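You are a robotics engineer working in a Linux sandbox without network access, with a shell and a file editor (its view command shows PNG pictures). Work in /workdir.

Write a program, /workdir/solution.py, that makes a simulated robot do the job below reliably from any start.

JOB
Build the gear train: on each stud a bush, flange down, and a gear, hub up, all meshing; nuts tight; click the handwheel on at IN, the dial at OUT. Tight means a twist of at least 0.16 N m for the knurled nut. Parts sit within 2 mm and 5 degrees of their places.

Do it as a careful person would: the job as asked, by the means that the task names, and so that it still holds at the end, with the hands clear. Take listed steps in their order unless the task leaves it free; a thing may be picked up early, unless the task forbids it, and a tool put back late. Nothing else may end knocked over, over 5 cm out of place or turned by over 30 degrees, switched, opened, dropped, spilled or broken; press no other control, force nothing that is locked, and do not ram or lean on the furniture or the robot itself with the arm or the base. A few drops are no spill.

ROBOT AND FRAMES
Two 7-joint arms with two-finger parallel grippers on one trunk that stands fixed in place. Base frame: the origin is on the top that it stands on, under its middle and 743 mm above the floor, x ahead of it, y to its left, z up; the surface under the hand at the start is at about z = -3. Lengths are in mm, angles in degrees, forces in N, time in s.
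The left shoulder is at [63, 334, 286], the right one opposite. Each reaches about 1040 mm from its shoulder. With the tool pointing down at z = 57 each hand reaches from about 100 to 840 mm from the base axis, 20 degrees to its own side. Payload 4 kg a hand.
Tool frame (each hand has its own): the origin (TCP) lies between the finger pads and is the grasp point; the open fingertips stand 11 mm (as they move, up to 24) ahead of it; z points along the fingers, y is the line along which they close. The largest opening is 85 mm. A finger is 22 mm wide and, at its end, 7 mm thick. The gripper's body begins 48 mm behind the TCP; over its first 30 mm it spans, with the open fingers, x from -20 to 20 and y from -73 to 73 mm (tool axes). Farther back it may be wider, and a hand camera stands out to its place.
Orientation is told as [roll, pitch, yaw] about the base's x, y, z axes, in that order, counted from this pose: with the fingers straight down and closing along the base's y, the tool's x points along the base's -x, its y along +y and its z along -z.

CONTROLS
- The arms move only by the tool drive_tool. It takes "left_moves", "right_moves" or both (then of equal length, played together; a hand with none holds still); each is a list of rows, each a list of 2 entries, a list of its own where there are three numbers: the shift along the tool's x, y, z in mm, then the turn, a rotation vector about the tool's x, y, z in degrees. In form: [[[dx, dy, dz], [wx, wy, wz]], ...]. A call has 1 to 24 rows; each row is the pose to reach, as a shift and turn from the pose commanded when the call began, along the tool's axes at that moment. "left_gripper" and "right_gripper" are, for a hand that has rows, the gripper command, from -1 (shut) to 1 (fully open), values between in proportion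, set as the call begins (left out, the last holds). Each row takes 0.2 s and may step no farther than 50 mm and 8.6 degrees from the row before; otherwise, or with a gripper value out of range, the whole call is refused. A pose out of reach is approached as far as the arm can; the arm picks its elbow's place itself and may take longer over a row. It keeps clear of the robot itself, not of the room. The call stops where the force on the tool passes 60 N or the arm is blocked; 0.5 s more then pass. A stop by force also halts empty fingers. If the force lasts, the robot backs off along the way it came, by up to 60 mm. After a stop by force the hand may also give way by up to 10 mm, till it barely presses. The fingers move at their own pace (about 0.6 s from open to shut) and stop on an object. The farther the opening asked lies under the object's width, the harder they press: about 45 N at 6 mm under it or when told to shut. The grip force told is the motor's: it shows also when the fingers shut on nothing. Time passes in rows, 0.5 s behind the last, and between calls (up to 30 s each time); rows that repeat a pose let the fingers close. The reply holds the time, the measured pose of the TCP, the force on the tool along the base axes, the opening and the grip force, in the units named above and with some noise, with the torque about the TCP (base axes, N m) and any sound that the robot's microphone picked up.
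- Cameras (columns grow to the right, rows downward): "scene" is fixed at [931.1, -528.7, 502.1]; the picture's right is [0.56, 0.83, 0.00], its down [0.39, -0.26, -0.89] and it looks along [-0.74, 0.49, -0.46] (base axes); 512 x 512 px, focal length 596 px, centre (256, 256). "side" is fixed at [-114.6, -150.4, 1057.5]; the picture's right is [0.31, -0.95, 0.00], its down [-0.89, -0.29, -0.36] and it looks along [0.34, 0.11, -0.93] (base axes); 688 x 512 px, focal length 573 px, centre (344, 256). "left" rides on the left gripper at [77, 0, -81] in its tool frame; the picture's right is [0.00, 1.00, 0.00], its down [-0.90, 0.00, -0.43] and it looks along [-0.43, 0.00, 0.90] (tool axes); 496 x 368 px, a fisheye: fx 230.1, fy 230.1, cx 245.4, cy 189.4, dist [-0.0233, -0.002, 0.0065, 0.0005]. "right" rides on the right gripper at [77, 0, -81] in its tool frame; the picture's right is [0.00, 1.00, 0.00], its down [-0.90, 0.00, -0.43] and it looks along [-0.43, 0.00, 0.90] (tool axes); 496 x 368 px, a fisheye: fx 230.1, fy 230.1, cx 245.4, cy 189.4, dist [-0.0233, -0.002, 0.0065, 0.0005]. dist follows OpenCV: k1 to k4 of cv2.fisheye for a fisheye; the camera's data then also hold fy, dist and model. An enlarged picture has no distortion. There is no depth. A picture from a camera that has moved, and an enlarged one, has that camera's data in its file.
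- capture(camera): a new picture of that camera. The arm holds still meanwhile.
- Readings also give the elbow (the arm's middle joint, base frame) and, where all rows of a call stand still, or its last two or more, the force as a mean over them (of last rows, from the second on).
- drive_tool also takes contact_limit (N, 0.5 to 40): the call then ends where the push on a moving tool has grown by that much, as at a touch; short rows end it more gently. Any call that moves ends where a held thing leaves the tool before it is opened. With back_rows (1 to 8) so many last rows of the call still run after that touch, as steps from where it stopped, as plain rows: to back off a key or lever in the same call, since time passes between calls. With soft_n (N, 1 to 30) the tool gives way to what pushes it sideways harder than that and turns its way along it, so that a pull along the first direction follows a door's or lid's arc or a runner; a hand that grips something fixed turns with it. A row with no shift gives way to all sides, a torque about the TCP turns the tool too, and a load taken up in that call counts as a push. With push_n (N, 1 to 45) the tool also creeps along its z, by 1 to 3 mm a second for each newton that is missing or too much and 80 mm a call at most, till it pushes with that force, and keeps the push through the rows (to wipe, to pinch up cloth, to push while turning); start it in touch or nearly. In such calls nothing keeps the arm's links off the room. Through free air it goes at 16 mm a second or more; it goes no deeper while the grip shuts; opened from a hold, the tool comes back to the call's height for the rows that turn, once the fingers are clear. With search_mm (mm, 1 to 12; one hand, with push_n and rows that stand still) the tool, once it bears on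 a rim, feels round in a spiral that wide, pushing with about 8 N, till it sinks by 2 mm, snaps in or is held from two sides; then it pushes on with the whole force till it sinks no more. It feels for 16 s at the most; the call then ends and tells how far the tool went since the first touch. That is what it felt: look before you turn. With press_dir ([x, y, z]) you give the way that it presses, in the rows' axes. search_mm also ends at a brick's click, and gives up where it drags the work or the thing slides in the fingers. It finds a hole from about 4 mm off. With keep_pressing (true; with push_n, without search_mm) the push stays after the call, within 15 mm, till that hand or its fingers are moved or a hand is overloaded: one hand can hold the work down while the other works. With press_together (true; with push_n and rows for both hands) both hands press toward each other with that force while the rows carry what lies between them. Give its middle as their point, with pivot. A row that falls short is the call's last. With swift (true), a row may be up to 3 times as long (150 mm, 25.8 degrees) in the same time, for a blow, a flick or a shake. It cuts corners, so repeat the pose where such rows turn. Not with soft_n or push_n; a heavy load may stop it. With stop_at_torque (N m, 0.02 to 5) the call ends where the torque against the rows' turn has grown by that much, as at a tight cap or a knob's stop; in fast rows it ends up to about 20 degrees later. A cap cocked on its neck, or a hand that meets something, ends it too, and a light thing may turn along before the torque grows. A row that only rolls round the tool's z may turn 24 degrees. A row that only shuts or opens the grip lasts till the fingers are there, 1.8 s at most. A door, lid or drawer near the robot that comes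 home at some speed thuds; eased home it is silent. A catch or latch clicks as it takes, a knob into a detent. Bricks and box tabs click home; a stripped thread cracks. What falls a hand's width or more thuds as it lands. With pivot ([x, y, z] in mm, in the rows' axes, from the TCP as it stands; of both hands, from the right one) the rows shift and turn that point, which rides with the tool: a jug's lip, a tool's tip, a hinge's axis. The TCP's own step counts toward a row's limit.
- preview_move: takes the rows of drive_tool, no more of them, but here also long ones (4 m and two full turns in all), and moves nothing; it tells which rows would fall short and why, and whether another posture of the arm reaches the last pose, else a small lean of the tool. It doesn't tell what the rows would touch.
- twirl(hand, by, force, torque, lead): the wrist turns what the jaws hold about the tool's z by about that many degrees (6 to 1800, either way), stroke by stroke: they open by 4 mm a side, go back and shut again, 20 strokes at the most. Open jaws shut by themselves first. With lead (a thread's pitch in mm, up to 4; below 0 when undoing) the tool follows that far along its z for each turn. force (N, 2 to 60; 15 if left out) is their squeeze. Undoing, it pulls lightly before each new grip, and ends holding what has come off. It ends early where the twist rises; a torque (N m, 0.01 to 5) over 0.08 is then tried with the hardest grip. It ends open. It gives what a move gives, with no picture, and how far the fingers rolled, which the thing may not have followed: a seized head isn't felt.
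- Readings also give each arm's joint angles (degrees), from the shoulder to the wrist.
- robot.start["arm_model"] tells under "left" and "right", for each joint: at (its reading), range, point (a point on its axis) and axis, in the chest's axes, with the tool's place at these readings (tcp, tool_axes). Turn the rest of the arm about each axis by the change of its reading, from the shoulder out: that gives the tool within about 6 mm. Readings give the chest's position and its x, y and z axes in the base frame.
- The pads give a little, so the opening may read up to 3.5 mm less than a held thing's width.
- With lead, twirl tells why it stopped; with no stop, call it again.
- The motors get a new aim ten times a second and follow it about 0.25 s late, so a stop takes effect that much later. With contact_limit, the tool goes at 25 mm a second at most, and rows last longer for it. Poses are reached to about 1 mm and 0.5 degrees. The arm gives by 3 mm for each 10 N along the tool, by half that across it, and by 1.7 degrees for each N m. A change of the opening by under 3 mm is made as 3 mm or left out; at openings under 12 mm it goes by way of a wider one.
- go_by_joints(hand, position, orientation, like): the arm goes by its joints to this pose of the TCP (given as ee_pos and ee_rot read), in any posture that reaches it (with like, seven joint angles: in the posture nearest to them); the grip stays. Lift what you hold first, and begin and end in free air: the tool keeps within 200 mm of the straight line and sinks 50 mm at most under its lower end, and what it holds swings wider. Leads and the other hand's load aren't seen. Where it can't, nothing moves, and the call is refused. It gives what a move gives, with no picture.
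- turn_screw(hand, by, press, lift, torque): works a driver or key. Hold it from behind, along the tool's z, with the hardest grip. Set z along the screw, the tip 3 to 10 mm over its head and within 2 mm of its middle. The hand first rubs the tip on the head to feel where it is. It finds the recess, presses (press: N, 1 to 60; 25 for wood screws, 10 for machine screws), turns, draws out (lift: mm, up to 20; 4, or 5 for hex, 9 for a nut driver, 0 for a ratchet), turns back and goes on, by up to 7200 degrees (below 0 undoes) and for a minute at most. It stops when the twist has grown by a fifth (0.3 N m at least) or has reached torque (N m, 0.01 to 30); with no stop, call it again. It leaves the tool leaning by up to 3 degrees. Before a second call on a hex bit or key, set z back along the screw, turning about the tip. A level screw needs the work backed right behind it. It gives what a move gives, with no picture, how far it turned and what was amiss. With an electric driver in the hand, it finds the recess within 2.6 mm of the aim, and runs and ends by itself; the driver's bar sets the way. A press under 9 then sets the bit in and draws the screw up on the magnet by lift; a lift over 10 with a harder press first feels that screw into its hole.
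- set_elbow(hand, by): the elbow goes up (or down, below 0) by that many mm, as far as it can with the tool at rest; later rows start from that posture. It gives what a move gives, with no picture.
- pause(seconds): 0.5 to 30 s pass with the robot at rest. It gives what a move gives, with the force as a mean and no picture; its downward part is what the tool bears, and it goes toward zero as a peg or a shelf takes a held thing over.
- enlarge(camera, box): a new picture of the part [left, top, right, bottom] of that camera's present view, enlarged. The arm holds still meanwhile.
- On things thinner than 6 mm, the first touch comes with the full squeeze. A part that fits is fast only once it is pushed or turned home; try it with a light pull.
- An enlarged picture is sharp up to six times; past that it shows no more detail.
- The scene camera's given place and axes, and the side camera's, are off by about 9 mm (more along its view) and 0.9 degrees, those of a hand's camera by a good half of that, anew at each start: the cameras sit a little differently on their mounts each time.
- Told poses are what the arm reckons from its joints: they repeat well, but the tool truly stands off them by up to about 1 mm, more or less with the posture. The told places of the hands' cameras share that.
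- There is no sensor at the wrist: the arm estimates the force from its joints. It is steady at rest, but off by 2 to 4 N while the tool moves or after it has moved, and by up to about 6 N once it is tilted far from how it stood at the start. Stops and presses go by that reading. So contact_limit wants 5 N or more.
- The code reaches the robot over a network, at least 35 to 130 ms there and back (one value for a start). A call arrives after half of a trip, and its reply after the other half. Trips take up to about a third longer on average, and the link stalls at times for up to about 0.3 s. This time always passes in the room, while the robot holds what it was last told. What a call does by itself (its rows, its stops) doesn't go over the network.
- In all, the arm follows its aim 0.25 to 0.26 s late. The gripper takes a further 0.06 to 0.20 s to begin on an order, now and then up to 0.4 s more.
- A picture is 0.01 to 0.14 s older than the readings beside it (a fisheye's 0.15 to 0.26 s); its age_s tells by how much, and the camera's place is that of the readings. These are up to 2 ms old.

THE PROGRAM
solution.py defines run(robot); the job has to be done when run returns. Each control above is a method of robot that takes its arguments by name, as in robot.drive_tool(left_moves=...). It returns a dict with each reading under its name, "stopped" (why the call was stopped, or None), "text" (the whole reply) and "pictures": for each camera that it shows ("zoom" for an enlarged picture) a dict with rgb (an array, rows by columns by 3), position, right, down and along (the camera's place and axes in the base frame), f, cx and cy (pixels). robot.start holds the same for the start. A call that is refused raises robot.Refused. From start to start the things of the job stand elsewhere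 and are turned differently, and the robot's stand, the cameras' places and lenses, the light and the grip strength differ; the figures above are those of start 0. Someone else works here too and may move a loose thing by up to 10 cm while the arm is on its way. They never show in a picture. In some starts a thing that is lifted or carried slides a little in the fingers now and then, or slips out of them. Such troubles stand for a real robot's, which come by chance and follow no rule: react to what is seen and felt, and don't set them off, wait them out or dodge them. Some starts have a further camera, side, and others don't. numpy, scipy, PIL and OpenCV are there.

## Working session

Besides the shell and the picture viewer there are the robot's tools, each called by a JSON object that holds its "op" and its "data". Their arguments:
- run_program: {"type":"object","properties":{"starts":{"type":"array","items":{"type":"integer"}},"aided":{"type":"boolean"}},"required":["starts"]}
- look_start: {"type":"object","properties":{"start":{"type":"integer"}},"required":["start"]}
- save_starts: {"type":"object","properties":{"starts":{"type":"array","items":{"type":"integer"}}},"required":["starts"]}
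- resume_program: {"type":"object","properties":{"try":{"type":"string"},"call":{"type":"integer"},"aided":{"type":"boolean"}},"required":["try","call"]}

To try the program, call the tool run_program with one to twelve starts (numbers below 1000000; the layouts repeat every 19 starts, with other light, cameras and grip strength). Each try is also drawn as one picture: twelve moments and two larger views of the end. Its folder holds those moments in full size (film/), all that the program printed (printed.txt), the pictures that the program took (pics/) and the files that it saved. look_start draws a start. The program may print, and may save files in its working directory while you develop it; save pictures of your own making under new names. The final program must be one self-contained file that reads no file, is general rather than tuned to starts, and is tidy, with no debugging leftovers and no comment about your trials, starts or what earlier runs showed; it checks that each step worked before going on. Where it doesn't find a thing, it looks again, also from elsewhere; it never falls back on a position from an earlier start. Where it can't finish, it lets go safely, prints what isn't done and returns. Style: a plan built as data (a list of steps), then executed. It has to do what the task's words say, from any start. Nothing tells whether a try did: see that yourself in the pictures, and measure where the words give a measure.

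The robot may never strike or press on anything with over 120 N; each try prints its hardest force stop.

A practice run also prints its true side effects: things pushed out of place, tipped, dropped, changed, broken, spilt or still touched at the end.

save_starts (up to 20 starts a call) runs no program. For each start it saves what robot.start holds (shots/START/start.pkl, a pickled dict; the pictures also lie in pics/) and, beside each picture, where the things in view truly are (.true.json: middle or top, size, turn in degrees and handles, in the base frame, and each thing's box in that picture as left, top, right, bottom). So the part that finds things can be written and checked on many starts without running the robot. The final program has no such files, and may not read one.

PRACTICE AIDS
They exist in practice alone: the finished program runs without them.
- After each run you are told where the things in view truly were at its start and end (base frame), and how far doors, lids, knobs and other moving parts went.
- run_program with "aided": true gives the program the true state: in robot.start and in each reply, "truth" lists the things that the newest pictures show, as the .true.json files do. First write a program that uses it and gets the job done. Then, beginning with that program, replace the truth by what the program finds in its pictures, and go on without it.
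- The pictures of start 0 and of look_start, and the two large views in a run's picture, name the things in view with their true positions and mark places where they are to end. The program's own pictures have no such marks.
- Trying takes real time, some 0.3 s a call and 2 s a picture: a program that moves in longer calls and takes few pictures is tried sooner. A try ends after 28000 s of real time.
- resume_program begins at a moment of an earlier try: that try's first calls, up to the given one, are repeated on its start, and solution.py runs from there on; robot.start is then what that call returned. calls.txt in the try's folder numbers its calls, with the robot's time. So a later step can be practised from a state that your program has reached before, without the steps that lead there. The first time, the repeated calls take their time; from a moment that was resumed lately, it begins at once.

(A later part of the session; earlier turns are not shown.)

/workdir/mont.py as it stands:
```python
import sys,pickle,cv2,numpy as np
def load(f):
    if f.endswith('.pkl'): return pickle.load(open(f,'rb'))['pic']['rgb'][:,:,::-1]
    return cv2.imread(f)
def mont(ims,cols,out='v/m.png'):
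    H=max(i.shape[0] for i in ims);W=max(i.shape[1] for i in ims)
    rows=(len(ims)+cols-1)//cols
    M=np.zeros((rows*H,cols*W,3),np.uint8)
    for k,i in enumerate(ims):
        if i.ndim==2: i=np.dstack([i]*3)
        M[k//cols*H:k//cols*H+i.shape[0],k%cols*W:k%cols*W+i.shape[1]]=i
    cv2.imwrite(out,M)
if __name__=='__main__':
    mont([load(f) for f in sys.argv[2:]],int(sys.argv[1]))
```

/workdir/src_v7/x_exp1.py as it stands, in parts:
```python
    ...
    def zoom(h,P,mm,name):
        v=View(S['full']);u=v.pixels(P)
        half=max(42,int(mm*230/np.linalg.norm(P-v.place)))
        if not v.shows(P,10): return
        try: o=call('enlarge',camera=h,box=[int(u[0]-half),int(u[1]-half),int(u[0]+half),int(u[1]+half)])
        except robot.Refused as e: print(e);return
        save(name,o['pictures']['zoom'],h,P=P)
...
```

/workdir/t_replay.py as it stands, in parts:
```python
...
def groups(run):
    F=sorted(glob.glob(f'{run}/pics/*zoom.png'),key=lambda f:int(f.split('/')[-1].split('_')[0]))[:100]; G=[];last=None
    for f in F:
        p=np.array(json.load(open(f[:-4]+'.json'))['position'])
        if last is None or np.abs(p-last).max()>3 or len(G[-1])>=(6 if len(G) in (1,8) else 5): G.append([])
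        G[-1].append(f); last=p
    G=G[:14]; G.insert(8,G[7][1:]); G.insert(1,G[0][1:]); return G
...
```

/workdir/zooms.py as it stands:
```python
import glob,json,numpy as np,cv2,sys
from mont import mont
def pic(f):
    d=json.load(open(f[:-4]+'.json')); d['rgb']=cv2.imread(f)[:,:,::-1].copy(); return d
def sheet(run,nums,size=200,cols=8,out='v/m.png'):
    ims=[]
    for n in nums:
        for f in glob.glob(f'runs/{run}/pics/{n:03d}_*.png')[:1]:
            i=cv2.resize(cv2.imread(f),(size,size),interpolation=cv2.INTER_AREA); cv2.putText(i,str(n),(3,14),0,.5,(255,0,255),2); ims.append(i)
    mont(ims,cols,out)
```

```bash
cd /workdir && python mkfinal.py && cp solution.py final_v3.py && grep -nE "note\(|keep\(|_D\b|truth|true_|open\(|pickle" solution.py; diff final_v2.py final_v3.py | head -330
```

```text
unused {'run', '_'}
undefined set()
seat_bush {'stud', 'cell'}
mesh_gear {'stud', 'cell'}
1860 lines
1067c1067
<     """Looks at the board: first from above, then from where it differs most from earlier looks."""
---
>     """Looks at the board: first from above, then from where it differs most from the earlier looks."""
1071,1074c1071,1072
<     costs = np.abs(distances - distance) / 2
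<     if earlier:
<         costs -= [150 * np.log(variety(earlier + [one]) + 0.03) @ [1, 0.3, 0.3] for one in axes]
<     else:
---
>     costs = np.abs(distances - distance) / 2 + cell.whim(len(yaws))
>     if not earlier:
1075a1074,1075
>     else:
>         costs -= [150 * np.log(variety(earlier + [one]) + 0.03) @ [1, 0.3, 0.3] for one in axes]
1084,1085c1084,1085
< def square_up(cell, view):
<     """Corrects the board's place by a picture from above."""
---
> def square_up(cell, view, mounts):
>     """Corrects the board's place by a picture from above; returns the camera mount that fits best."""
1087c1087
<     scores = board_scores(view, grid, view.shows(grid), yaws)
---
>     scores = np.array([board_scores(view.remount(mount), grid, view.shows(grid), yaws) for mount in mounts])
1091c1091,1092
<     cell.middle, cell.yaw = grid[best[1:]] - PLATE_HEIGHT * UP, yaws[best[0]]
---
>     cell.middle, cell.yaw = grid[best[2:]] - PLATE_HEIGHT * UP, yaws[best[1]]
>     return mounts[best[0]]
1094,1097c1095,1097
< def rough_studs(cell, view):
<     """The studs' feet, from the brightest spots of steel on the plate."""
<     grid = level_grid(cell.middle + (PLATE_HEIGHT + 30) * UP, 130, 1)
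<     rgb, local = view.colours(grid), cell.on_bench(grid)
---
> def glints(view, grid):
>     """How much each point of a 1 mm grid looks like a stud's top: a spot brighter than all round it."""
>     rgb, ring = view.colours(grid), np.abs(apart(level_grid(UP, 9, 1), UP) - 8) < 1
1099,1101c1099,1106
<     spots = ndimage.gaussian_filter(steel, 2) - ndimage.gaussian_filter(steel, 6)
<     spots *= (np.abs(local[..., 0]) < 108) & (np.abs(local[..., 1] - 10) < 33)
<     tops = []
---
>     return ndimage.gaussian_filter(steel, 1.5) - ndimage.percentile_filter(steel, 80, footprint=ring)
> 
> 
> def rough_studs(cell, view):
>     """The studs' feet, from where their tops show against the bare plate."""
>     grid = level_grid(cell.middle + PLATE_HEIGHT * UP, 130, 1)
>     local = cell.on_bench(grid)
>     spots, tops = glints(view, grid) * (np.abs(local[..., 0]) < 110) * (np.abs(local[..., 1] - 7) < 39), []
1103,1104c1108,1110
<         tops.append(grid[peak(spots)])
<         spots[apart(grid, tops[-1]) < 26] = 0
---
>         spot = grid[peak(spots)]
>         spots[apart(grid, spot) < 26] = 0
>         tops.append(spot + (view.place - spot) * 30 / (view.place - spot)[2])
1107a1114,1129
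> def drift(view, tops):
>     """How far the whole row of studs shows beside where it is expected."""
>     shifts = level_grid([0, 0, 0], 60, 1)
>     votes = sum(ndimage.maximum_filter(glints(view, top + shifts), 7).clip(0, 0.25) for top in tops)
>     return shifts[peak(ndimage.gaussian_filter(votes, 3))]
> 
> 
> def sightings_in(looks, mount, feet, reach):
>     """Yields the close-ups that show their stud within the reach, with its top's pixel and the scale."""
>     for k, view in looks:
>         foot, score = match(view.remount(mount), STUDS[k], feet[k], reach)
>         if score > 0.42:
>             top = refine(view, STUDS[k], foot)[0] + STUDS[k].height * UP
>             yield k, view, view.pixels(top), magnification(view, top)
> 
> 
1109c1131
<     """The camera mount and stud feet that fit all sightings, and how far each sighting is off."""
---
>     """The camera mount and the stud feet that fit the sightings, and the sightings that agree."""
1115,1116c1137,1155
<         return np.array([(view.remount(values[:6]).pixels(tops[k]) - pixel) / scale
<                          for k, view, pixel, scale in sightings])
---
>         return np.reshape([(view.remount(values[:6]).pixels(tops[k]) - pixel) / scale
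>                            for k, view, pixel, scale in sightings], (-1, 2))
> 
>     values = start = np.r_[np.zeros(6), feet[0, 2], feet[:, :2].ravel()]
>     spread = np.r_[4, 4, 7, [0.5] * 3, 6, [20] * 2 * len(feet)]
>     for loss, scale in (("soft_l1", 2), ("cauchy", 6)):
>         values = least_squares(lambda v: np.r_[misses(v).ravel() / 0.25, (v - start) / spread],
>                                values, loss=loss, f_scale=scale).x
>     good = np.linalg.norm(misses(values), axis=1) < 2.5
>     return values[:6], unpack(values), list(itertools.compress(sightings, good))
> 
> 
> def train_for(feet):
>     """The order of the gears: they mesh where the studs stand apart by the sum of their pitch radii
>     and a little play."""
>     spans = apart(feet[1:], feet[:-1]) - 0.6
> 
>     def misfit(train):
>         return np.abs([a.teeth + b.teeth for a, b in itertools.pairwise(train)] - spans).max()
1118,1122c1157,1160
<     start = np.r_[np.zeros(6), feet[0, 2], feet[:, :2].ravel()]
<     spread = np.r_[[4] * 3, [0.4] * 3, 6, [20] * 2 * len(feet)]
<     values = least_squares(lambda v: np.r_[misses(v).ravel() / 0.25, (v - start) / spread],
<                            start, loss="soft_l1", f_scale=2).x
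<     return values[:6], unpack(values), np.linalg.norm(misses(values), axis=1)
---
>     best = min(itertools.permutations(GEARS), key=misfit)
>     if misfit(best) > 1.5:
>         raise Trouble("no order of the gears fits the studs")
>     return best
1127,1128c1165,1167
<     hand, sightings, sides = cell.hands[side], [], []
<     for stance in ((320, 0), (190, 0), (190, -70), (240, 70), (190, -70), (190, 70), (190, 0)):
---
>     hand, sides, looks, sightings = cell.hands[side], [], [], []
>     hand.mount = np.zeros(6)
>     for stance in ((320, 0), (240, 0), (190, 0), (190, -70), (240, 70), (190, -70), (190, 70), (190, 0)):
1132,1149c1171,1183
<             square_up(cell, overview)
<             known = cell.other(hand).studs
<             feet = rough_studs(cell, overview) if known is None else known
<         reach = 14 if len(sightings) < 8 else 7
<         for k, (stud, foot) in enumerate(zip(STUDS, feet)):
<             top, lens = foot + stud.height * UP, hand.outlook(*hand.pose())
<             if not lens.shows(top, 20) or cell.hidden(lens, top, margin=5):
<                 continue
<             view = hand.close_up(top, 25)
<             foot, score = match(view, stud, foot, reach)
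<             foot, _, share = refine(view, stud, foot)
<             if score > 0.4 and share > 0.45:
<                 sightings.append((k, view, view.pixels(foot + stud.height * UP), magnification(view, top)))
<         if sightings:
<             hand.mount, feet, misses = adjust(sightings, feet)
<     good = [sighting for sighting, miss in zip(sightings, misses) if miss < 1] if sightings else []
<     if np.bincount([k for k, *_ in good], minlength=len(STUDS)).min() < 3 or variety(sides)[0] < 0.15:
<         hand.mount = np.zeros(6)
---
>             hand.mount = square_up(cell, overview, np.c_[-30:31:10] * [0, 0, 1, 0, 0, 0])
>             feet = rough_studs(cell, overview.remount(hand.mount))
>         tops, view = feet + [stud.height * UP for stud in STUDS], hand.look()
>         shift = drift(view, tops)
>         shown = np.flatnonzero(view.shows(tops + shift, 20) & ~cell.hidden(view, tops + shift, margin=5))
>         new = [(k, hand.close_up(tops[k] + shift, 30)) for k in shown]
>         looks += new
>         sightings += sightings_in(new, hand.mount, feet + shift, 12)
>         hand.mount, feet, _ = adjust(sightings, feet)
>     for reach in (10, 4):
>         hand.mount, feet, good = adjust(list(sightings_in(looks, hand.mount, feet, reach)), feet)
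>     if (np.bincount([k for k, *_ in good], minlength=len(STUDS)).min() < 3 or len(good) < 0.7 * len(looks)
>             or variety([view.axes for _, view, *_ in good])[0] < 0.6):
1151,1159c1185,1187
<     hand.mount, hand.studs, misses = adjust(good, feet)
<     cell.middle[2] = hand.studs[0, 2] - PLATE_HEIGHT
<     square_up(cell, overview.remount(hand.mount))
< 
< 
< def choose_gears(cell):
<     """Gears mesh where the studs stand apart by the sum of the pitch radii and a little play."""
<     studs = np.mean([hand.studs for hand in cell.hands], 0)
<     spans = apart(studs[1:], studs[:-1]) - 0.6
---
>     cell.train = train_for(feet)
>     hand.studs, cell.middle[2] = feet, feet[0, 2] - PLATE_HEIGHT
>     square_up(cell, overview, [hand.mount])
1161,1162d1188
<     def misfit(train):
<         return np.abs([a.teeth + b.teeth for a, b in itertools.pairwise(train)] - spans).max()
1164,1166c1190,1195
<     cell.train = min(itertools.permutations(GEARS), key=misfit)
<     if misfit(cell.train) > 1.5:
<         raise Trouble("no order of the gears fits the studs")
---
> def compare_hands(cell):
>     """Both hands have to find the studs in the same places; till they do, they measure in turn."""
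>     if cell.attempt:
>         measure_studs(cell, cell.attempt % 2)
>     if np.abs(cell.hands[0].studs - cell.hands[1].studs).max() > 4:
>         raise Trouble("the hands disagree on where the studs are")
1334c1363,1364
<               Solid((0, 0, 20), (46, 46, 30), 46), *TRUNK[-2:]]
---
>               Solid((0, 0, 20), (46, 46, 30), 46)]
>     things += [Solid(hand.arm.shoulder, (44, 44, 400), 44) for hand in cell.hands]
1336c1366,1367
<         if apart(part.foot, place) < reach + 90:
---
>         shares_stud = part.stud is not None and cell.lost and cell.lost.stud == part.stud
>         if apart(part.foot, place) < reach + 90 and not shares_stud:
1585a1617,1622
> def find_lost(cell):
>     if cell.lost:
>         hunt(cell, cell.lost, 150)
>         cell.lost = None
> 
> 
1591,1593c1628
<     if cell.lost:
<         hunt(cell, cell.lost, 150)
<         cell.lost = None
---
>     find_lost(cell)
1761a1797
>     find_lost(cell)
1792c1828
<     Step("choose a gear for each stud", choose_gears, attempts=1),
---
>     Step("compare the two measurements", compare_hands, attempts=5),
```

{"op": "run_program", "data": {"starts": [224,225,226,227,228,229,230,231,232,233,234,235]}}

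```text
start 224: the program ran to its end; ended at 1846 s after 1016 calls; force stops 0; side effects: none; picture: runs/045_start224/film.png
truly, at the start (base frame, mm): gear bush middle [154.0, 170.0, 12.0], turned 154.0 degrees; smallest train gear middle [432.0, -140.0, 10.0], turned 55.0 degrees; gear bush middle [170.0, 274.0, 12.0], turned 23.0 degrees; large train gear middle [545.0, -130.0, 10.0], turned 171.0 degrees; gear bush middle [92.0, 133.0, 12.0], turned 59.0 degrees; small train gear middle [-54.0, 235.0, 10.0], turned 90.0 degrees; gear bush middle [304.0, -94.0, 12.0], turned -126.0 degrees; largest train gear middle [-117.0, -8.0, 10.0], turned -140.0 degrees; gear bush middle [629.0, -67.0, 12.0], turned 109.0 degrees; medium train gear middle [472.0, 124.0, 10.0], turned 140.0 degrees; knurled nut middle [404.0, 136.0, 8.0], turned -130.0 degrees; knurled nut middle [254.0, -85.0, 8.0], turned -67.0 degrees; knurled nut middle [217.0, -134.0, 8.0], turned 147.0 degrees; handwheel middle [120.0, -188.0, 21.0], turned -130.0 degrees; dial middle [626.0, -167.0, 10.0], turned 167.0 degrees
truly, at the end (base frame, mm): gear bush middle [231.0, 37.0, 36.0], turned 132.0 degrees; smallest train gear middle [190.0, 22.0, 37.0], turned 109.0 degrees; gear bush middle [319.0, 33.0, 36.0], turned -18.0 degrees; large train gear middle [231.0, 37.0, 37.0], turned 167.0 degrees; gear bush middle [271.0, 10.0, 36.0], turned 39.0 degrees; small train gear middle [271.0, 10.0, 37.0], turned 89.0 degrees; gear bush middle [190.0, 22.0, 36.0], turned -137.0 degrees; largest train gear middle [319.0, 33.0, 37.0], turned -153.0 degrees; gear bush middle [370.0, 8.0, 36.0], turned 135.0 degrees; medium train gear middle [370.0, 8.0, 37.0], turned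 135.0 degrees; knurled nut middle [319.0, 33.0, 56.0], turned -174.0 degrees; knurled nut middle [232.0, 37.0, 56.0], turned -146.0 degrees; knurled nut middle [272.0, 10.0, 56.0], turned 104.0 degrees; handwheel middle [190.0, 22.0, 63.0], turned -129.0 degrees; dial middle [370.0, 8.0, 52.0], turned -162.0 degrees; pen pot middle [-235.0, 377.0, 49.0], turned -4.0 degrees
gear in mesh on stud 2: the large gear is not in the fingers any more
gear in mesh on stud 2: the large gear is not in the fingers any more
The nut bears 0.28 N m.
The nut bears 0.35 N m.
The nut bears 0.31 N m.
The gear train is built.

start 225: the program ran to its end; ended at 1639 s after 912 calls; force stops 0; side effects: none; picture: runs/045_start225/film.png
truly, at the start (base frame, mm): gear bush middle [331.0, 7.0, 8.0], turned -1.0 degrees; smallest train gear middle [253.0, -342.0, 6.0], turned -96.0 degrees; gear bush middle [187.0, -327.0, 8.0], turned -137.0 degrees; large train gear middle [582.0, -114.0, 6.0], turned 38.0 degrees; gear bush middle [362.0, -36.0, 8.0], turned 175.0 degrees; small train gear middle [211.0, -10.0, 6.0], turned 31.0 degrees; gear bush middle [554.0, -436.0, 8.0], turned 108.0 degrees; largest train gear middle [51.0, -147.0, 6.0], turned 54.0 degrees; gear bush middle [462.0, -454.0, 8.0], turned -168.0 degrees; medium train gear middle [567.0, -555.0, 6.0], turned -58.0 degrees; knurled nut middle [504.0, -353.0, 3.0], turned 31.0 degrees; knurled nut middle [192.0, -271.0, 3.0], turned -109.0 degrees; knurled nut middle [419.0, -30.0, 3.0], turned -139.0 degrees; handwheel middle [350.0, 109.0, 17.0], turned -55.0 degrees; dial middle [343.0, -350.0, 5.0], turned 58.0 degrees
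truly, at the end (base frame, mm): gear bush middle [348.0, -151.0, 31.0], turned -20.0 degrees; smallest train gear middle [308.0, -135.0, 33.0], turned -100.0 degrees; gear bush middle [359.0, -199.0, 31.0], turned -115.0 degrees; large train gear middle [348.0, -151.0, 33.0], turned 40.0 degrees; gear bush middle [307.0, -134.0, 32.0], turned 169.0 degrees; small train gear middle [359.0, -199.0, 33.0], turned 165.0 degrees; gear bush middle [429.0, -268.0, 32.0], turned 122.0 degrees; largest train gear middle [409.0, -214.0, 33.0], turned 123.0 degrees; gear bush middle [409.0, -214.0, 31.0], turned -139.0 degrees; medium train gear middle [429.0, -268.0, 33.0], turned 13.0 degrees; knurled nut middle [409.0, -214.0, 52.0], turned 31.0 degrees; knurled nut middle [359.0, -199.0, 52.0], turned -138.0 degrees; knurled nut middle [349.0, -152.0, 52.0], turned -138.0 degrees; handwheel middle [308.0, -135.0, 59.0], turned -71.0 degrees; dial middle [429.0, -268.0, 47.0], turned 73.0 degrees
gear in mesh on stud 3: the small gear is not in the fingers any more
The nut bears 0.35 N m.
The nut bears 0.32 N m.
The nut bears 0.37 N m.
The gear train is built.

start 226: the program ran to its end; ended at 1419 s after 781 calls; force stops 0; side effects: none; picture: runs/045_start226/film.png
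truly, at the start (base frame, mm): gear bush middle [446.0, 27.0, 6.0], turned -91.0 degrees; smallest train gear middle [315.0, -268.0, 4.0], turned -130.0 degrees; gear bush middle [531.0, 148.0, 6.0], turned 140.0 degrees; large train gear middle [164.0, -280.0, 4.0], turned 45.0 degrees; gear bush middle [373.0, 398.0, 6.0], turned -137.0 degrees; small train gear middle [535.0, 15.0, 4.0], turned 59.0 degrees; gear bush middle [209.0, -206.0, 6.0], turned 109.0 degrees; largest train gear middle [413.0, 271.0, 4.0], turned -50.0 degrees; gear bush middle [26.0, 118.0, 6.0], turned -85.0 degrees; medium train gear middle [102.0, 154.0, 4.0], turned -2.0 degrees; knurled nut middle [404.0, 68.0, 2.0], turned -14.0 degrees; knurled nut middle [495.0, 226.0, 2.0], turned -47.0 degrees; knurled nut middle [246.0, -117.0, 2.0], turned 117.0 degrees; handwheel middle [648.0, 228.0, 15.0], turned 67.0 degrees; dial middle [453.0, -112.0, 4.0], turned 16.0 degrees; calculator middle [171.0, -496.0, 4.0], turned -142.0 degrees
truly, at the end (base frame, mm): gear bush middle [354.0, 160.0, 30.0], turned -75.0 degrees; smallest train gear middle [355.0, 160.0, 31.0], turned -83.0 degrees; gear bush middle [341.0, 117.0, 30.0], turned 158.0 degrees; large train gear middle [342.0, 117.0, 31.0], turned 106.0 degrees; gear bush middle [233.0, 27.0, 30.0], turned 148.0 degrees; small train gear middle [295.0, 103.0, 31.0], turned 8.0 degrees; gear bush middle [284.0, 52.0, 30.0], turned 123.0 degrees; largest train gear middle [284.0, 51.0, 31.0], turned -64.0 degrees; gear bush middle [295.0, 103.0, 30.0], turned -121.0 degrees; medium train gear middle [233.0, 27.0, 31.0], turned -28.0 degrees; knurled nut middle [341.0, 118.0, 50.0], turned 62.0 degrees; knurled nut middle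 [284.0, 52.0, 50.0], turned -95.0 degrees; knurled nut middle [295.0, 103.0, 50.0], turned 115.0 degrees; handwheel middle [355.0, 160.0, 57.0], turned 52.0 degrees; dial middle [233.0, 27.0, 46.0], turned -15.0 degrees; parts bin middle [-90.0, -800.0, 56.0], turned -44.0 degrees
The nut bears 0.37 N m.
The nut bears 0.31 N m.
The nut bears 0.32 N m.
The gear train is built.

start 227: the program ran to its end; ended at 1907 s after 998 calls; force stops 0; side effects: none; picture: runs/045_start227/film.png
truly, at the start (base frame, mm): gear bush middle [405.0, 393.0, 3.0], turned -90.0 degrees; smallest train gear middle [284.0, -221.0, 1.0], turned 170.0 degrees; gear bush middle [348.0, 252.0, 3.0], turned -35.0 degrees; large train gear middle [86.0, -212.0, 1.0], turned 7.0 degrees; gear bush middle [108.0, -96.0, 3.0], turned -74.0 degrees; small train gear middle [25.0, 131.0, 1.0], turned 120.0 degrees; gear bush middle [22.0, -187.0, 3.0], turned -134.0 degrees; largest train gear middle [232.0, 321.0, 1.0], turned 173.0 degrees; gear bush middle [321.0, -29.0, 3.0], turned 102.0 degrees; medium train gear middle [446.0, -32.0, 1.0], turned -146.0 degrees; knurled nut middle [395.0, 339.0, -2.0], turned -14.0 degrees; knurled nut middle [406.0, 162.0, -2.0], turned -50.0 degrees; knurled nut middle [364.0, -236.0, -2.0], turned 156.0 degrees; handwheel middle [329.0, 366.0, 12.0], turned -12.0 degrees; dial middle [518.0, -128.0, 0.0], turned 29.0 degrees; calculator middle [510.0, -502.0, 0.0], turned -101.0 degrees
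truly, at the end (base frame, mm): gear bush middle [214.0, -66.0, 27.0], turned -163.0 degrees; smallest train gear middle [218.0, 114.0, 28.0], turned 153.0 degrees; gear bush middle [211.0, 32.0, 27.0], turned -30.0 degrees; large train gear middle [236.0, 73.0, 28.0], turned 21.0 degrees; gear bush middle [236.0, 73.0, 27.0], turned -46.0 degrees; small train gear middle [211.0, 32.0, 28.0], turned 66.0 degrees; gear bush middle [236.0, -14.0, 27.0], turned -106.0 degrees; largest train gear middle [236.0, -14.0, 28.0], turned -158.0 degrees; gear bush middle [218.0, 114.0, 27.0], turned 86.0 degrees; medium train gear middle [214.0, -66.0, 28.0], turned -90.0 degrees; knurled nut middle [236.0, -14.0, 47.0], turned 129.0 degrees; knurled nut middle [236.0, 73.0, 47.0], turned -81.0 degrees; knurled nut middle [211.0, 32.0, 47.0], turned -173.0 degrees; handwheel middle [218.0, 114.0, 54.0], turned -72.0 degrees; dial middle [214.0, -66.0, 42.0], turned 74.0 degrees; pen pot middle [551.0, 557.0, 39.0], turned -91.0 degrees
The nut bears 0.22 N m.
The nut bears 0.24 N m.
nut tight on stud 4: the nut is not in the fingers any more
The nut bears 0.33 N m.
The gear train is built.

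start 228: the program ran to its end; ended at 2386 s after 1228 calls; force stops 0; side effects: none; picture: runs/045_start228/film.png
truly, at the start (base frame, mm): gear bush middle [152.0, 267.0, 9.0], turned 147.0 degrees; smallest train gear middle [453.0, 83.0, 7.0], turned 63.0 degrees; gear bush middle [223.0, 150.0, 9.0], turned 73.0 degrees; large train gear middle [211.0, -224.0, 7.0], turned -168.0 degrees; gear bush middle [390.0, -198.0, 9.0], turned -125.0 degrees; small train gear middle [301.0, 242.0, 7.0], turned -14.0 degrees; gear bush middle [490.0, -99.0, 9.0], turned -126.0 degrees; largest train gear middle [119.0, 156.0, 7.0], turned -126.0 degrees; gear bush middle [567.0, -91.0, 9.0], turned 100.0 degrees; medium train gear middle [466.0, -364.0, 7.0], turned -121.0 degrees; knurled nut middle [55.0, -73.0, 4.0], turned -68.0 degrees; knurled nut middle [464.0, -213.0, 4.0], turned 24.0 degrees; knurled nut middle [513.0, -287.0, 4.0], turned 156.0 degrees; handwheel middle [-101.0, 2.0, 18.0], turned 149.0 degrees; dial middle [421.0, 3.0, 6.0], turned 88.0 degrees
truly, at the end (base frame, mm): gear bush middle [289.0, -45.0, 33.0], turned 121.0 degrees; smallest train gear middle [176.0, 18.0, 34.0], turned 48.0 degrees; gear bush middle [175.0, 18.0, 33.0], turned 114.0 degrees; large train gear middle [219.0, 7.0, 34.0], turned 164.0 degrees; gear bush middle [219.0, 8.0, 33.0], turned -157.0 degrees; small train gear middle [237.0, -38.0, 34.0], turned -98.0 degrees; gear bush middle [237.0, -38.0, 33.0], turned -157.0 degrees; largest train gear middle [289.0, -44.0, 34.0], turned 168.0 degrees; gear bush middle [317.0, -94.0, 33.0], turned 85.0 degrees; medium train gear middle [317.0, -93.0, 34.0], turned -116.0 degrees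; knurled nut middle [219.0, 7.0, 53.0], turned -119.0 degrees; knurled nut middle [237.0, -37.0, 53.0], turned 9.0 degrees; knurled nut middle [289.0, -45.0, 53.0], turned 50.0 degrees; handwheel middle [176.0, 18.0, 60.0], turned 148.0 degrees; dial middle [317.0, -93.0, 49.0], turned 43.0 degrees
gear in mesh on stud 2: the large gear is not in the fingers any more
gear in mesh on stud 4: the largest gear is not in the fingers any more
gear in mesh on stud 4: the largest gear is not in the fingers any more
nut tight on stud 2: the nut is not between the fingers
The nut bears 0.28 N m.
The nut bears 0.28 N m.
nut tight on stud 4: the nut is not in the fingers any more
The nut bears 0.31 N m.
The gear train is built.

start 229: the program ran to its end; ended at 1458 s after 828 calls; force stops 0; side effects: none; picture: runs/045_start229/film.png
truly, at the start (base frame, mm): gear bush middle [46.0, 186.0, 7.0], turned 27.0 degrees; smallest train gear middle [235.0, -345.0, 6.0], turned 60.0 degrees; gear bush middle [128.0, 197.0, 7.0], turned 1.0 degrees; large train gear middle [382.0, -194.0, 6.0], turned -104.0 degrees; gear bush middle [368.0, 407.0, 7.0], turned -32.0 degrees; small train gear middle [288.0, 288.0, 6.0], turned -88.0 degrees; gear bush middle [112.0, -173.0, 7.0], turned -124.0 degrees; largest train gear middle [432.0, 121.0, 6.0], turned 43.0 degrees; gear bush middle [357.0, -341.0, 7.0], turned -76.0 degrees; medium train gear middle [435.0, -6.0, 6.0], turned 103.0 degrees; knurled nut middle [82.0, 115.0, 3.0], turned -47.0 degrees; knurled nut middle [367.0, -34.0, 3.0], turned -55.0 degrees; knurled nut middle [370.0, -115.0, 3.0], turned 42.0 degrees; handwheel middle [508.0, 228.0, 17.0], turned 156.0 degrees; dial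 middle [469.0, -146.0, 5.0], turned 61.0 degrees; calculator middle [593.0, -456.0, 5.0], turned -96.0 degrees
truly, at the end (base frame, mm): gear bush middle [270.0, 93.0, 31.0], turned 9.0 degrees; smallest train gear middle [249.0, 132.0, 33.0], turned 94.0 degrees; gear bush middle [249.0, 132.0, 31.0], turned -10.0 degrees; large train gear middle [271.0, 93.0, 32.0], turned -106.0 degrees; gear bush middle [279.0, 6.0, 31.0], turned -93.0 degrees; small train gear middle [249.0, 50.0, 32.0], turned 20.0 degrees; gear bush middle [249.0, 50.0, 31.0], turned -109.0 degrees; largest train gear middle [279.0, 7.0, 33.0], turned 83.0 degrees; gear bush middle [261.0, -48.0, 31.0], turned -15.0 degrees; medium train gear middle [261.0, -47.0, 33.0], turned 141.0 degrees; knurled nut middle [249.0, 50.0, 52.0], turned -63.0 degrees; knurled nut middle [271.0, 93.0, 52.0], turned 20.0 degrees; knurled nut middle [278.0, 6.0, 52.0], turned 39.0 degrees; handwheel middle [249.0, 132.0, 59.0], turned 95.0 degrees; dial middle [261.0, -47.0, 47.0], turned 106.0 degrees; pen pot middle [543.0, 603.0, 44.0], turned -86.0 degrees
The nut bears 0.27 N m.
The nut bears 0.28 N m.
The nut bears 0.32 N m.
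The gear train is built.

start 230: the program ran to its end; ended at 1863 s after 1029 calls; force stops 0; side effects: none; picture: runs/045_start230/film.png
truly, at the start (base frame, mm): gear bush middle [70.0, 132.0, 9.0], turned -19.0 degrees; smallest train gear middle [738.0, -100.0, 7.0], turned 153.0 degrees; gear bush middle [308.0, 185.0, 9.0], turned -85.0 degrees; large train gear middle [717.0, 12.0, 7.0], turned 103.0 degrees; gear bush middle [345.0, -45.0, 9.0], turned 13.0 degrees; small train gear middle [280.0, -149.0, 7.0], turned -167.0 degrees; gear bush middle [518.0, -78.0, 9.0], turned -161.0 degrees; largest train gear middle [198.0, 73.0, 7.0], turned -105.0 degrees; gear bush middle [695.0, 84.0, 9.0], turned -3.0 degrees; medium train gear middle [808.0, 117.0, 7.0], turned 150.0 degrees; knurled nut middle [561.0, 315.0, 5.0], turned -6.0 degrees; knurled nut middle [466.0, 189.0, 5.0], turned 34.0 degrees; knurled nut middle [367.0, 239.0, 5.0], turned -67.0 degrees; handwheel middle [172.0, 194.0, 18.0], turned 75.0 degrees; dial middle [638.0, 271.0, 7.0], turned 86.0 degrees
truly, at the end (base frame, mm): gear bush middle [583.0, 63.0, 33.0], turned -74.0 degrees; smallest train gear middle [405.0, 48.0, 34.0], turned -86.0 degrees; gear bush middle [529.0, 80.0, 33.0], turned -119.0 degrees; large train gear middle [443.0, 70.0, 34.0], turned 65.0 degrees; gear bush middle [443.0, 70.0, 33.0], turned 12.0 degrees; small train gear middle [487.0, 49.0, 34.0], turned 163.0 degrees; gear bush middle [404.0, 47.0, 33.0], turned -148.0 degrees; largest train gear middle [530.0, 80.0, 34.0], turned 110.0 degrees; gear bush middle [487.0, 49.0, 33.0], turned -18.0 degrees; medium train gear middle [584.0, 63.0, 34.0], turned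 166.0 degrees; knurled nut middle [530.0, 79.0, 53.0], turned -69.0 degrees; knurled nut middle [443.0, 70.0, 53.0], turned 33.0 degrees; knurled nut middle [487.0, 49.0, 53.0], turned -129.0 degrees; handwheel middle [405.0, 48.0, 60.0], turned 45.0 degrees; dial middle [584.0, 63.0, 49.0], turned 72.0 degrees
gear in mesh on stud 2: the large gear is not in the fingers any more
gear in mesh on stud 4: the largest gear is not in the fingers any more
The nut bears 0.29 N m.
The nut bears 0.33 N m.
The nut bears 0.31 N m.
The gear train is built.

start 231: the program ran to its end; ended at 1666 s after 910 calls; force stops 0; side effects: none; picture: runs/045_start231/film.png
truly, at the start (base frame, mm): gear bush middle [293.0, 83.0, 5.0], turned 66.0 degrees; smallest train gear middle [131.0, -393.0, 3.0], turned 123.0 degrees; gear bush middle [153.0, 400.0, 5.0], turned -34.0 degrees; large train gear middle [423.0, -300.0, 3.0], turned 73.0 degrees; gear bush middle [271.0, 302.0, 5.0], turned -34.0 degrees; small train gear middle [-40.0, 98.0, 3.0], turned 115.0 degrees; gear bush middle [370.0, -154.0, 5.0], turned 123.0 degrees; largest train gear middle [179.0, 280.0, 3.0], turned 160.0 degrees; gear bush middle [36.0, 95.0, 5.0], turned 36.0 degrees; medium train gear middle [75.0, -152.0, 3.0], turned 112.0 degrees; knurled nut middle [308.0, 23.0, 1.0], turned 48.0 degrees; knurled nut middle [310.0, 216.0, 1.0], turned -148.0 degrees; knurled nut middle [194.0, -250.0, 1.0], turned 42.0 degrees; handwheel middle [408.0, 172.0, 14.0], turned -108.0 degrees; dial middle [483.0, -107.0, 3.0], turned -155.0 degrees; calculator middle [501.0, -469.0, 3.0], turned -97.0 degrees
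truly, at the end (base frame, mm): gear bush middle [162.0, 122.0, 29.0], turned 81.0 degrees; smallest train gear middle [162.0, 123.0, 30.0], turned -40.0 degrees; gear bush middle [172.0, -57.0, 29.0], turned -18.0 degrees; large train gear middle [183.0, 84.0, 30.0], turned 152.0 degrees; gear bush middle [190.0, -3.0, 29.0], turned -29.0 degrees; small train gear middle [161.0, 40.0, 30.0], turned 69.0 degrees; gear bush middle [161.0, 40.0, 29.0], turned 159.0 degrees; largest train gear middle [191.0, -3.0, 30.0], turned 121.0 degrees; gear bush middle [183.0, 84.0, 29.0], turned 22.0 degrees; medium train gear middle [172.0, -57.0, 30.0], turned 12.0 degrees; knurled nut middle [183.0, 84.0, 49.0], turned 32.0 degrees; knurled nut middle [161.0, 40.0, 49.0], turned -136.0 degrees; knurled nut middle [190.0, -3.0, 49.0], turned 40.0 degrees; handwheel middle [162.0, 123.0, 56.0], turned 118.0 degrees; dial middle [172.0, -57.0, 45.0], turned 145.0 degrees
The nut bears 0.25 N m.
The nut bears 0.28 N m.
The nut bears 0.33 N m.
The gear train is built.

start 232: the program ran to its end; ended at 1587 s after 887 calls; force stops 0; side effects: none; picture: runs/045_start232/film.png
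truly, at the start (base frame, mm): gear bush middle [125.0, 248.0, 3.0], turned 34.0 degrees; smallest train gear middle [303.0, -451.0, 1.0], turned -125.0 degrees; gear bush middle [91.0, 190.0, 3.0], turned 131.0 degrees; large train gear middle [238.0, -325.0, 1.0], turned 169.0 degrees; gear bush middle [98.0, 36.0, 3.0], turned 4.0 degrees; small train gear middle [207.0, 156.0, 1.0], turned -122.0 degrees; gear bush middle [431.0, -398.0, 3.0], turned -89.0 degrees; largest train gear middle [441.0, 40.0, 1.0], turned 178.0 degrees; gear bush middle [64.0, -198.0, 3.0], turned -161.0 degrees; medium train gear middle [411.0, -179.0, 1.0], turned -119.0 degrees; knurled nut middle [392.0, -89.0, -1.0], turned 51.0 degrees; knurled nut middle [331.0, -323.0, -1.0], turned -104.0 degrees; knurled nut middle [91.0, -80.0, -1.0], turned -73.0 degrees; handwheel middle [353.0, 192.0, 12.0], turned -150.0 degrees; dial middle [461.0, -311.0, 1.0], turned -171.0 degrees; calculator middle [537.0, -589.0, 1.0], turned -99.0 degrees
truly, at the end (base frame, mm): gear bush middle [249.0, -110.0, 27.0], turned 0.0 degrees; smallest train gear middle [226.0, 18.0, 28.0], turned -35.0 degrees; gear bush middle [222.0, -64.0, 27.0], turned 104.0 degrees; large train gear middle [246.0, -22.0, 28.0], turned -140.0 degrees; gear bush middle [246.0, -22.0, 27.0], turned -104.0 degrees; small train gear middle [222.0, -64.0, 28.0], turned -171.0 degrees; gear bush middle [228.0, -162.0, 27.0], turned -16.0 degrees; largest train gear middle [249.0, -110.0, 28.0], turned 150.0 degrees; gear bush middle [226.0, 18.0, 27.0], turned -148.0 degrees; medium train gear middle [228.0, -162.0, 28.0], turned -152.0 degrees; knurled nut middle [222.0, -64.0, 47.0], turned 6.0 degrees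; knurled nut middle [248.0, -110.0, 47.0], turned -117.0 degrees; knurled nut middle [245.0, -22.0, 47.0], turned -74.0 degrees; handwheel middle [226.0, 18.0, 54.0], turned -150.0 degrees; dial middle [228.0, -162.0, 43.0], turned 7.0 degrees; pen pot middle [546.0, 471.0, 40.0], turned -89.0 degrees
The nut bears 0.31 N m.
The nut bears 0.27 N m.
The nut bears 0.38 N m.
The gear train is built.

start 233: the program ran to its end; ended at 2184 s after 1180 calls; force stops 0; side effects: none; picture: runs/045_start233/film.png
truly, at the start (base frame, mm): gear bush middle [378.0, 593.0, 3.0], turned -12.0 degrees; smallest train gear middle [104.0, 96.0, 2.0], turned 112.0 degrees; gear bush middle [465.0, 354.0, 3.0], turned 32.0 degrees; large train gear middle [97.0, -127.0, 2.0], turned -48.0 degrees; gear bush middle [508.0, 432.0, 3.0], turned 143.0 degrees; small train gear middle [193.0, 500.0, 2.0], turned 133.0 degrees; gear bush middle [17.0, 91.0, 3.0], turned 45.0 degrees; largest train gear middle [201.0, 400.0, 2.0], turned 106.0 degrees; gear bush middle [405.0, -96.0, 3.0], turned 165.0 degrees; medium train gear middle [343.0, -121.0, 2.0], turned 12.0 degrees; knurled nut middle [355.0, 528.0, -1.0], turned 124.0 degrees; knurled nut middle [405.0, -39.0, -1.0], turned 94.0 degrees; knurled nut middle [469.0, 190.0, -1.0], turned 16.0 degrees; handwheel middle [394.0, 447.0, 13.0], turned -38.0 degrees; dial middle [152.0, -256.0, 1.0], turned 74.0 degrees; pen pot middle [563.0, 715.0, 40.0], turned -89.0 degrees
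truly, at the end (base frame, mm): gear bush middle [245.0, 82.0, 27.0], turned -145.0 degrees; smallest train gear middle [243.0, 263.0, 29.0], turned 119.0 degrees; gear bush middle [262.0, 222.0, 27.0], turned 25.0 degrees; large train gear middle [263.0, 223.0, 29.0], turned -138.0 degrees; gear bush middle [266.0, 135.0, 27.0], turned -144.0 degrees; small train gear middle [238.0, 180.0, 29.0], turned 57.0 degrees; gear bush middle [243.0, 262.0, 27.0], turned 36.0 degrees; largest train gear middle [266.0, 135.0, 29.0], turned 123.0 degrees; gear bush middle [238.0, 180.0, 27.0], turned -149.0 degrees; medium train gear middle [245.0, 82.0, 29.0], turned -25.0 degrees; knurled nut middle [265.0, 135.0, 48.0], turned 19.0 degrees; knurled nut middle [239.0, 180.0, 48.0], turned 95.0 degrees; knurled nut middle [262.0, 222.0, 48.0], turned 31.0 degrees; handwheel middle [243.0, 263.0, 55.0], turned -38.0 degrees; dial middle [245.0, 82.0, 43.0], turned 94.0 degrees
bush on stud 4: the bush is not in the fingers any more
gear in mesh on stud 2: the large gear is not in the fingers any more
The nut bears 0.30 N m.
The nut bears 0.34 N m.
The nut bears 0.29 N m.
The gear train is built.

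start 234: the program ran to its end; ended at 1628 s after 874 calls; force stops 0; side effects: none; picture: runs/045_start234/film.png
truly, at the start (base frame, mm): gear bush middle [635.0, 179.0, 7.0], turned -135.0 degrees; smallest train gear middle [172.0, -31.0, 5.0], turned -80.0 degrees; gear bush middle [569.0, -96.0, 7.0], turned -139.0 degrees; large train gear middle [214.0, -173.0, 5.0], turned 166.0 degrees; gear bush middle [219.0, -97.0, 7.0], turned 111.0 degrees; small train gear middle [721.0, 88.0, 5.0], turned 159.0 degrees; gear bush middle [274.0, 109.0, 7.0], turned -48.0 degrees; largest train gear middle [694.0, -241.0, 5.0], turned 89.0 degrees; gear bush middle [-2.0, -148.0, 7.0], turned -5.0 degrees; medium train gear middle [304.0, -151.0, 5.0], turned -158.0 degrees; knurled nut middle [363.0, 127.0, 3.0], turned -90.0 degrees; knurled nut middle [688.0, -86.0, 3.0], turned 166.0 degrees; knurled nut middle [90.0, -65.0, 3.0], turned 132.0 degrees; handwheel middle [421.0, 186.0, 16.0], turned -113.0 degrees; dial middle [200.0, -310.0, 5.0], turned -79.0 degrees
truly, at the end (base frame, mm): gear bush middle [359.0, -6.0, 31.0], turned -177.0 degrees; smallest train gear middle [483.0, 30.0, 32.0], turned -31.0 degrees; gear bush middle [446.0, 7.0, 31.0], turned -124.0 degrees; large train gear middle [446.0, 7.0, 32.0], turned 177.0 degrees; gear bush middle [401.0, 26.0, 31.0], turned 139.0 degrees; small train gear middle [401.0, 26.0, 32.0], turned 61.0 degrees; gear bush middle [483.0, 31.0, 31.0], turned -59.0 degrees; largest train gear middle [360.0, -6.0, 32.0], turned 107.0 degrees; gear bush middle [305.0, 9.0, 31.0], turned 37.0 degrees; medium train gear middle [305.0, 9.0, 32.0], turned -154.0 degrees;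 knurled nut middle [445.0, 7.0, 51.0], turned -134.0 degrees; knurled nut middle [401.0, 26.0, 51.0], turned -178.0 degrees; knurled nut middle [359.0, -5.0, 51.0], turned 75.0 degrees; handwheel middle [483.0, 30.0, 58.0], turned -82.0 degrees; dial middle [305.0, 9.0, 47.0], turned -49.0 degrees
The nut bears 0.31 N m.
The nut bears 0.32 N m.
The nut bears 0.33 N m.
The gear train is built.

start 235: the program ran to its end; ended at 2190 s after 1186 calls; force stops 0; side effects: none; picture: runs/045_start235/film.png
truly, at the start (base frame, mm): gear bush middle [176.0, 353.0, 9.0], turned 139.0 degrees; smallest train gear middle [166.0, -113.0, 7.0], turned 27.0 degrees; gear bush middle [109.0, 405.0, 9.0], turned 11.0 degrees; large train gear middle [326.0, 107.0, 7.0], turned 79.0 degrees; gear bush middle [107.0, -61.0, 9.0], turned -95.0 degrees; small train gear middle [-57.0, 325.0, 7.0], turned -117.0 degrees; gear bush middle [60.0, -165.0, 9.0], turned 50.0 degrees; largest train gear middle [404.0, 524.0, 7.0], turned -128.0 degrees; gear bush middle [259.0, 71.0, 9.0], turned 37.0 degrees; medium train gear middle [264.0, -137.0, 7.0], turned 136.0 degrees; knurled nut middle [404.0, 282.0, 4.0], turned 124.0 degrees; knurled nut middle [177.0, 413.0, 4.0], turned -87.0 degrees; knurled nut middle [351.0, -58.0, 4.0], turned -19.0 degrees; handwheel middle [273.0, 326.0, 18.0], turned -55.0 degrees; dial middle [-10.0, -137.0, 6.0], turned -75.0 degrees; pen pot middle [535.0, 626.0, 45.0], turned -96.0 degrees
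truly, at the end (base frame, mm): gear bush middle [154.0, 130.0, 32.0], turned 122.0 degrees; smallest train gear middle [167.0, 211.0, 34.0], turned 126.0 degrees; gear bush middle [175.0, 82.0, 32.0], turned 114.0 degrees; large train gear middle [182.0, 170.0, 34.0], turned 17.0 degrees; gear bush middle [182.0, 169.0, 32.0], turned -156.0 degrees; small train gear middle [154.0, 131.0, 34.0], turned 152.0 degrees; gear bush middle [149.0, 32.0, 33.0], turned 64.0 degrees; largest train gear middle [175.0, 82.0, 34.0], turned 108.0 degrees; gear bush middle [167.0, 211.0, 33.0], turned 59.0 degrees; medium train gear middle [149.0, 32.0, 34.0], turned 39.0 degrees; knurled nut middle [153.0, 130.0, 53.0], turned -159.0 degrees; knurled nut middle [175.0, 82.0, 53.0], turned -87.0 degrees; knurled nut middle [182.0, 169.0, 53.0], turned -33.0 degrees; handwheel middle [167.0, 211.0, 60.0], turned -10.0 degrees; dial middle [149.0, 32.0, 48.0], turned -61.0 degrees
gear in mesh on stud 1: the smallest gear is not in the fingers any more
gear in mesh on stud 1: the smallest gear is not in the fingers any more
gear in mesh on stud 4: the largest gear is not in the fingers any more
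The nut bears 0.28 N m.
The nut bears 0.32 N m.
The nut bears 0.34 N m.
The gear train is built.
```

View /workdir/runs/045_start228/film.png

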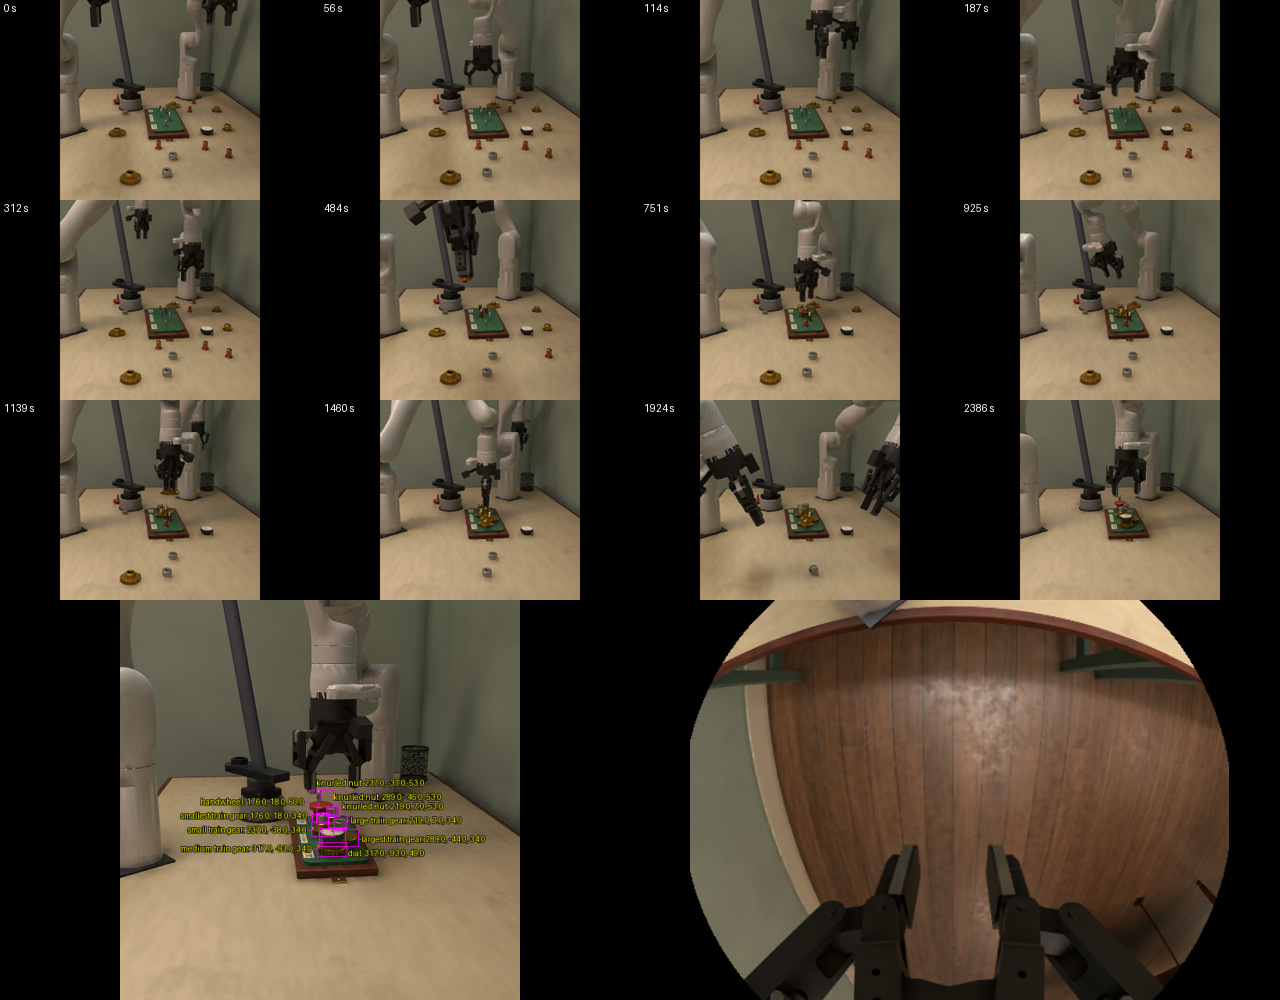

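```bash
cd /workdir; cmp solution.py final_v3.py && cmp solution.py runs/045_start224/solution.py && echo same; tail -4 runs/045_start228/calls.txt | cut -c1-300; for r in runs/045_*; do echo $r snaps $(grep -ciE "snap|click" $r/calls.txt) blocked $(grep -ciE "blocked|outside" $r/calls.txt) thud $(grep -ci thud $r/calls.txt) drops $(grep -c "any more" $r/printed.txt); done; grep -n "#" solution.py | cut -c1-130 | head -70; python - <<'E'
from zooms import *
ims=[]
for r in sorted(glob.glob('runs/045_*')):
    f=max(glob.glob(r+'/pics/*zoom.png'),key=lambda f:int(f.split('/')[-1].split('_')[0]))
    i=cv2.resize(cv2.imread(f),(330,330),interpolation=cv2.INTER_AREA); cv2.putText(i,r[-3:],(3,16),0,.6,(255,0,255),2); ims.append(i)
mont(ims,4,'v/m.png')
E
```

```text
same
1223 2383.8 s drive_tool
1224 2384.8 s pause
1225 2385.0 s enlarge
1226 2386.2 s drive_tool
runs/045_start224 snaps 0 blocked 0 thud 0 drops 2
runs/045_start225 snaps 0 blocked 0 thud 0 drops 1
runs/045_start226 snaps 0 blocked 0 thud 0 drops 0
runs/045_start227 snaps 0 blocked 0 thud 0 drops 1
runs/045_start228 snaps 0 blocked 0 thud 0 drops 4
runs/045_start229 snaps 0 blocked 0 thud 0 drops 0
runs/045_start230 snaps 0 blocked 0 thud 0 drops 2
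runs/045_start231 snaps 0 blocked 0 thud 0 drops 0
runs/045_start232 snaps 0 blocked 0 thud 0 drops 0
runs/045_start233 snaps 0 blocked 0 thud 0 drops 2
runs/045_start234 snaps 0 blocked 0 thud 0 drops 0
runs/045_start235 snaps 0 blocked 0 thud 0 drops 3
41:# ---------------------------------------------------------------- geometry
90:# ---------------------------------------------------------------- the kit
97:    rings: tuple                # (radius, height) of the circular edges that show from above
98:    drums: tuple                # (radius, from, to) of its smooth cylinders; the first is the one to grip
99:    tiers: tuple = ()           # (radius, from, to) of all its cylinders, roughly
100:    bores: tuple = ()           # (radius, height) of the circles on its flat faces
101:    tints: tuple = ((-0.08, 0.14), (-0.06, 0.26))   # ranges of red over green and of green over blue
102:    grip_height: float = 0.0    # the fingertips stay this far above the foot
103:    caught: float = 0.0         # with its foot under this level, it has passed the rim it goes over
104:    home: float = 0.0           # the level of its foot in the finished train
130:# With teeth of module 2, a gear's pitch radius equals their number. All have the same hub.
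151:THINNEST = 9        # fingers that shut farther than this hold no part
152:WHEEL_FACE = 20     # height of the flat top of the handwheel and of the dial
154:TIGHT, NUT_TORQUE = 0.16, 0.25      # N m: the least that a nut has to bear, and what it is spun down to
160:STUDS = [PLAIN_STUD] + [THREADED_STUD] * 3 + [PLAIN_STUD]    # from IN to OUT
164:# ---------------------------------------------------------------- arm model
166:# Spheres that cover a stretched arm: joints before it, sideways, height over the shoulder, radius.
173:COLUMN = 6      # so many of them stand over the arm's foot
174:UPPER_ARM = 9   # from this one on they can meet the room
175:FOREARM = 17    # from this one on they can meet that column
176:DROOP = 80      # with its elbow lower than this, the arm may prefer a posture of its own
177:# Spheres that cover the gripper's body and the cameras, in the tool frame.
305:# ---------------------------------------------------------------- obstacles and paths
325:# The robot's mast (foot, neck, plate, boss, pole, head) and the plates under its arms.
382:        aim[[1, 3]] *= min(2 * rng.random(), 1)     # drawn up, the arm is most free to turn
411:# ---------------------------------------------------------------- pictures
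470:# ---------------------------------------------------------------- finding the board
496:# ---------------------------------------------------------------- fitting round shapes
607:# ---------------------------------------------------------------- fitting a part that lies anyhow
700:# ---------------------------------------------------------------- the robot in its room
707:    mark: np.ndarray = field(default_factory=lambda: np.zeros(3))   # toward a tooth or the knob
708:    stud: int = None                                                # where it is fitted
752:        self.studs = None       # their feet, as this arm reckons places
753:        self.load = None        # the held part, in the tool frame
754:        self.way_out = []       # places that lead back to free air
866:    CRUISE = 85     # on their travels the arms stay this far above the bench, plus a margin
872:        self.middle, self.yaw = None, None      # of the bench top, where the board is fixed
874:        self.clutter = []                       # unknown things that were felt
875:        self.lost = None                        # a part that went missing, as last seen
876:        self.train = None                       # the gear for each stud
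877:        self.attempt = 0                        # at the present step
1035:# ---------------------------------------------------------------- looking
1407:# ---------------------------------------------------------------- taking and putting down
1662:# ---------------------------------------------------------------- fitting
1814:# ---------------------------------------------------------------- the plan
```

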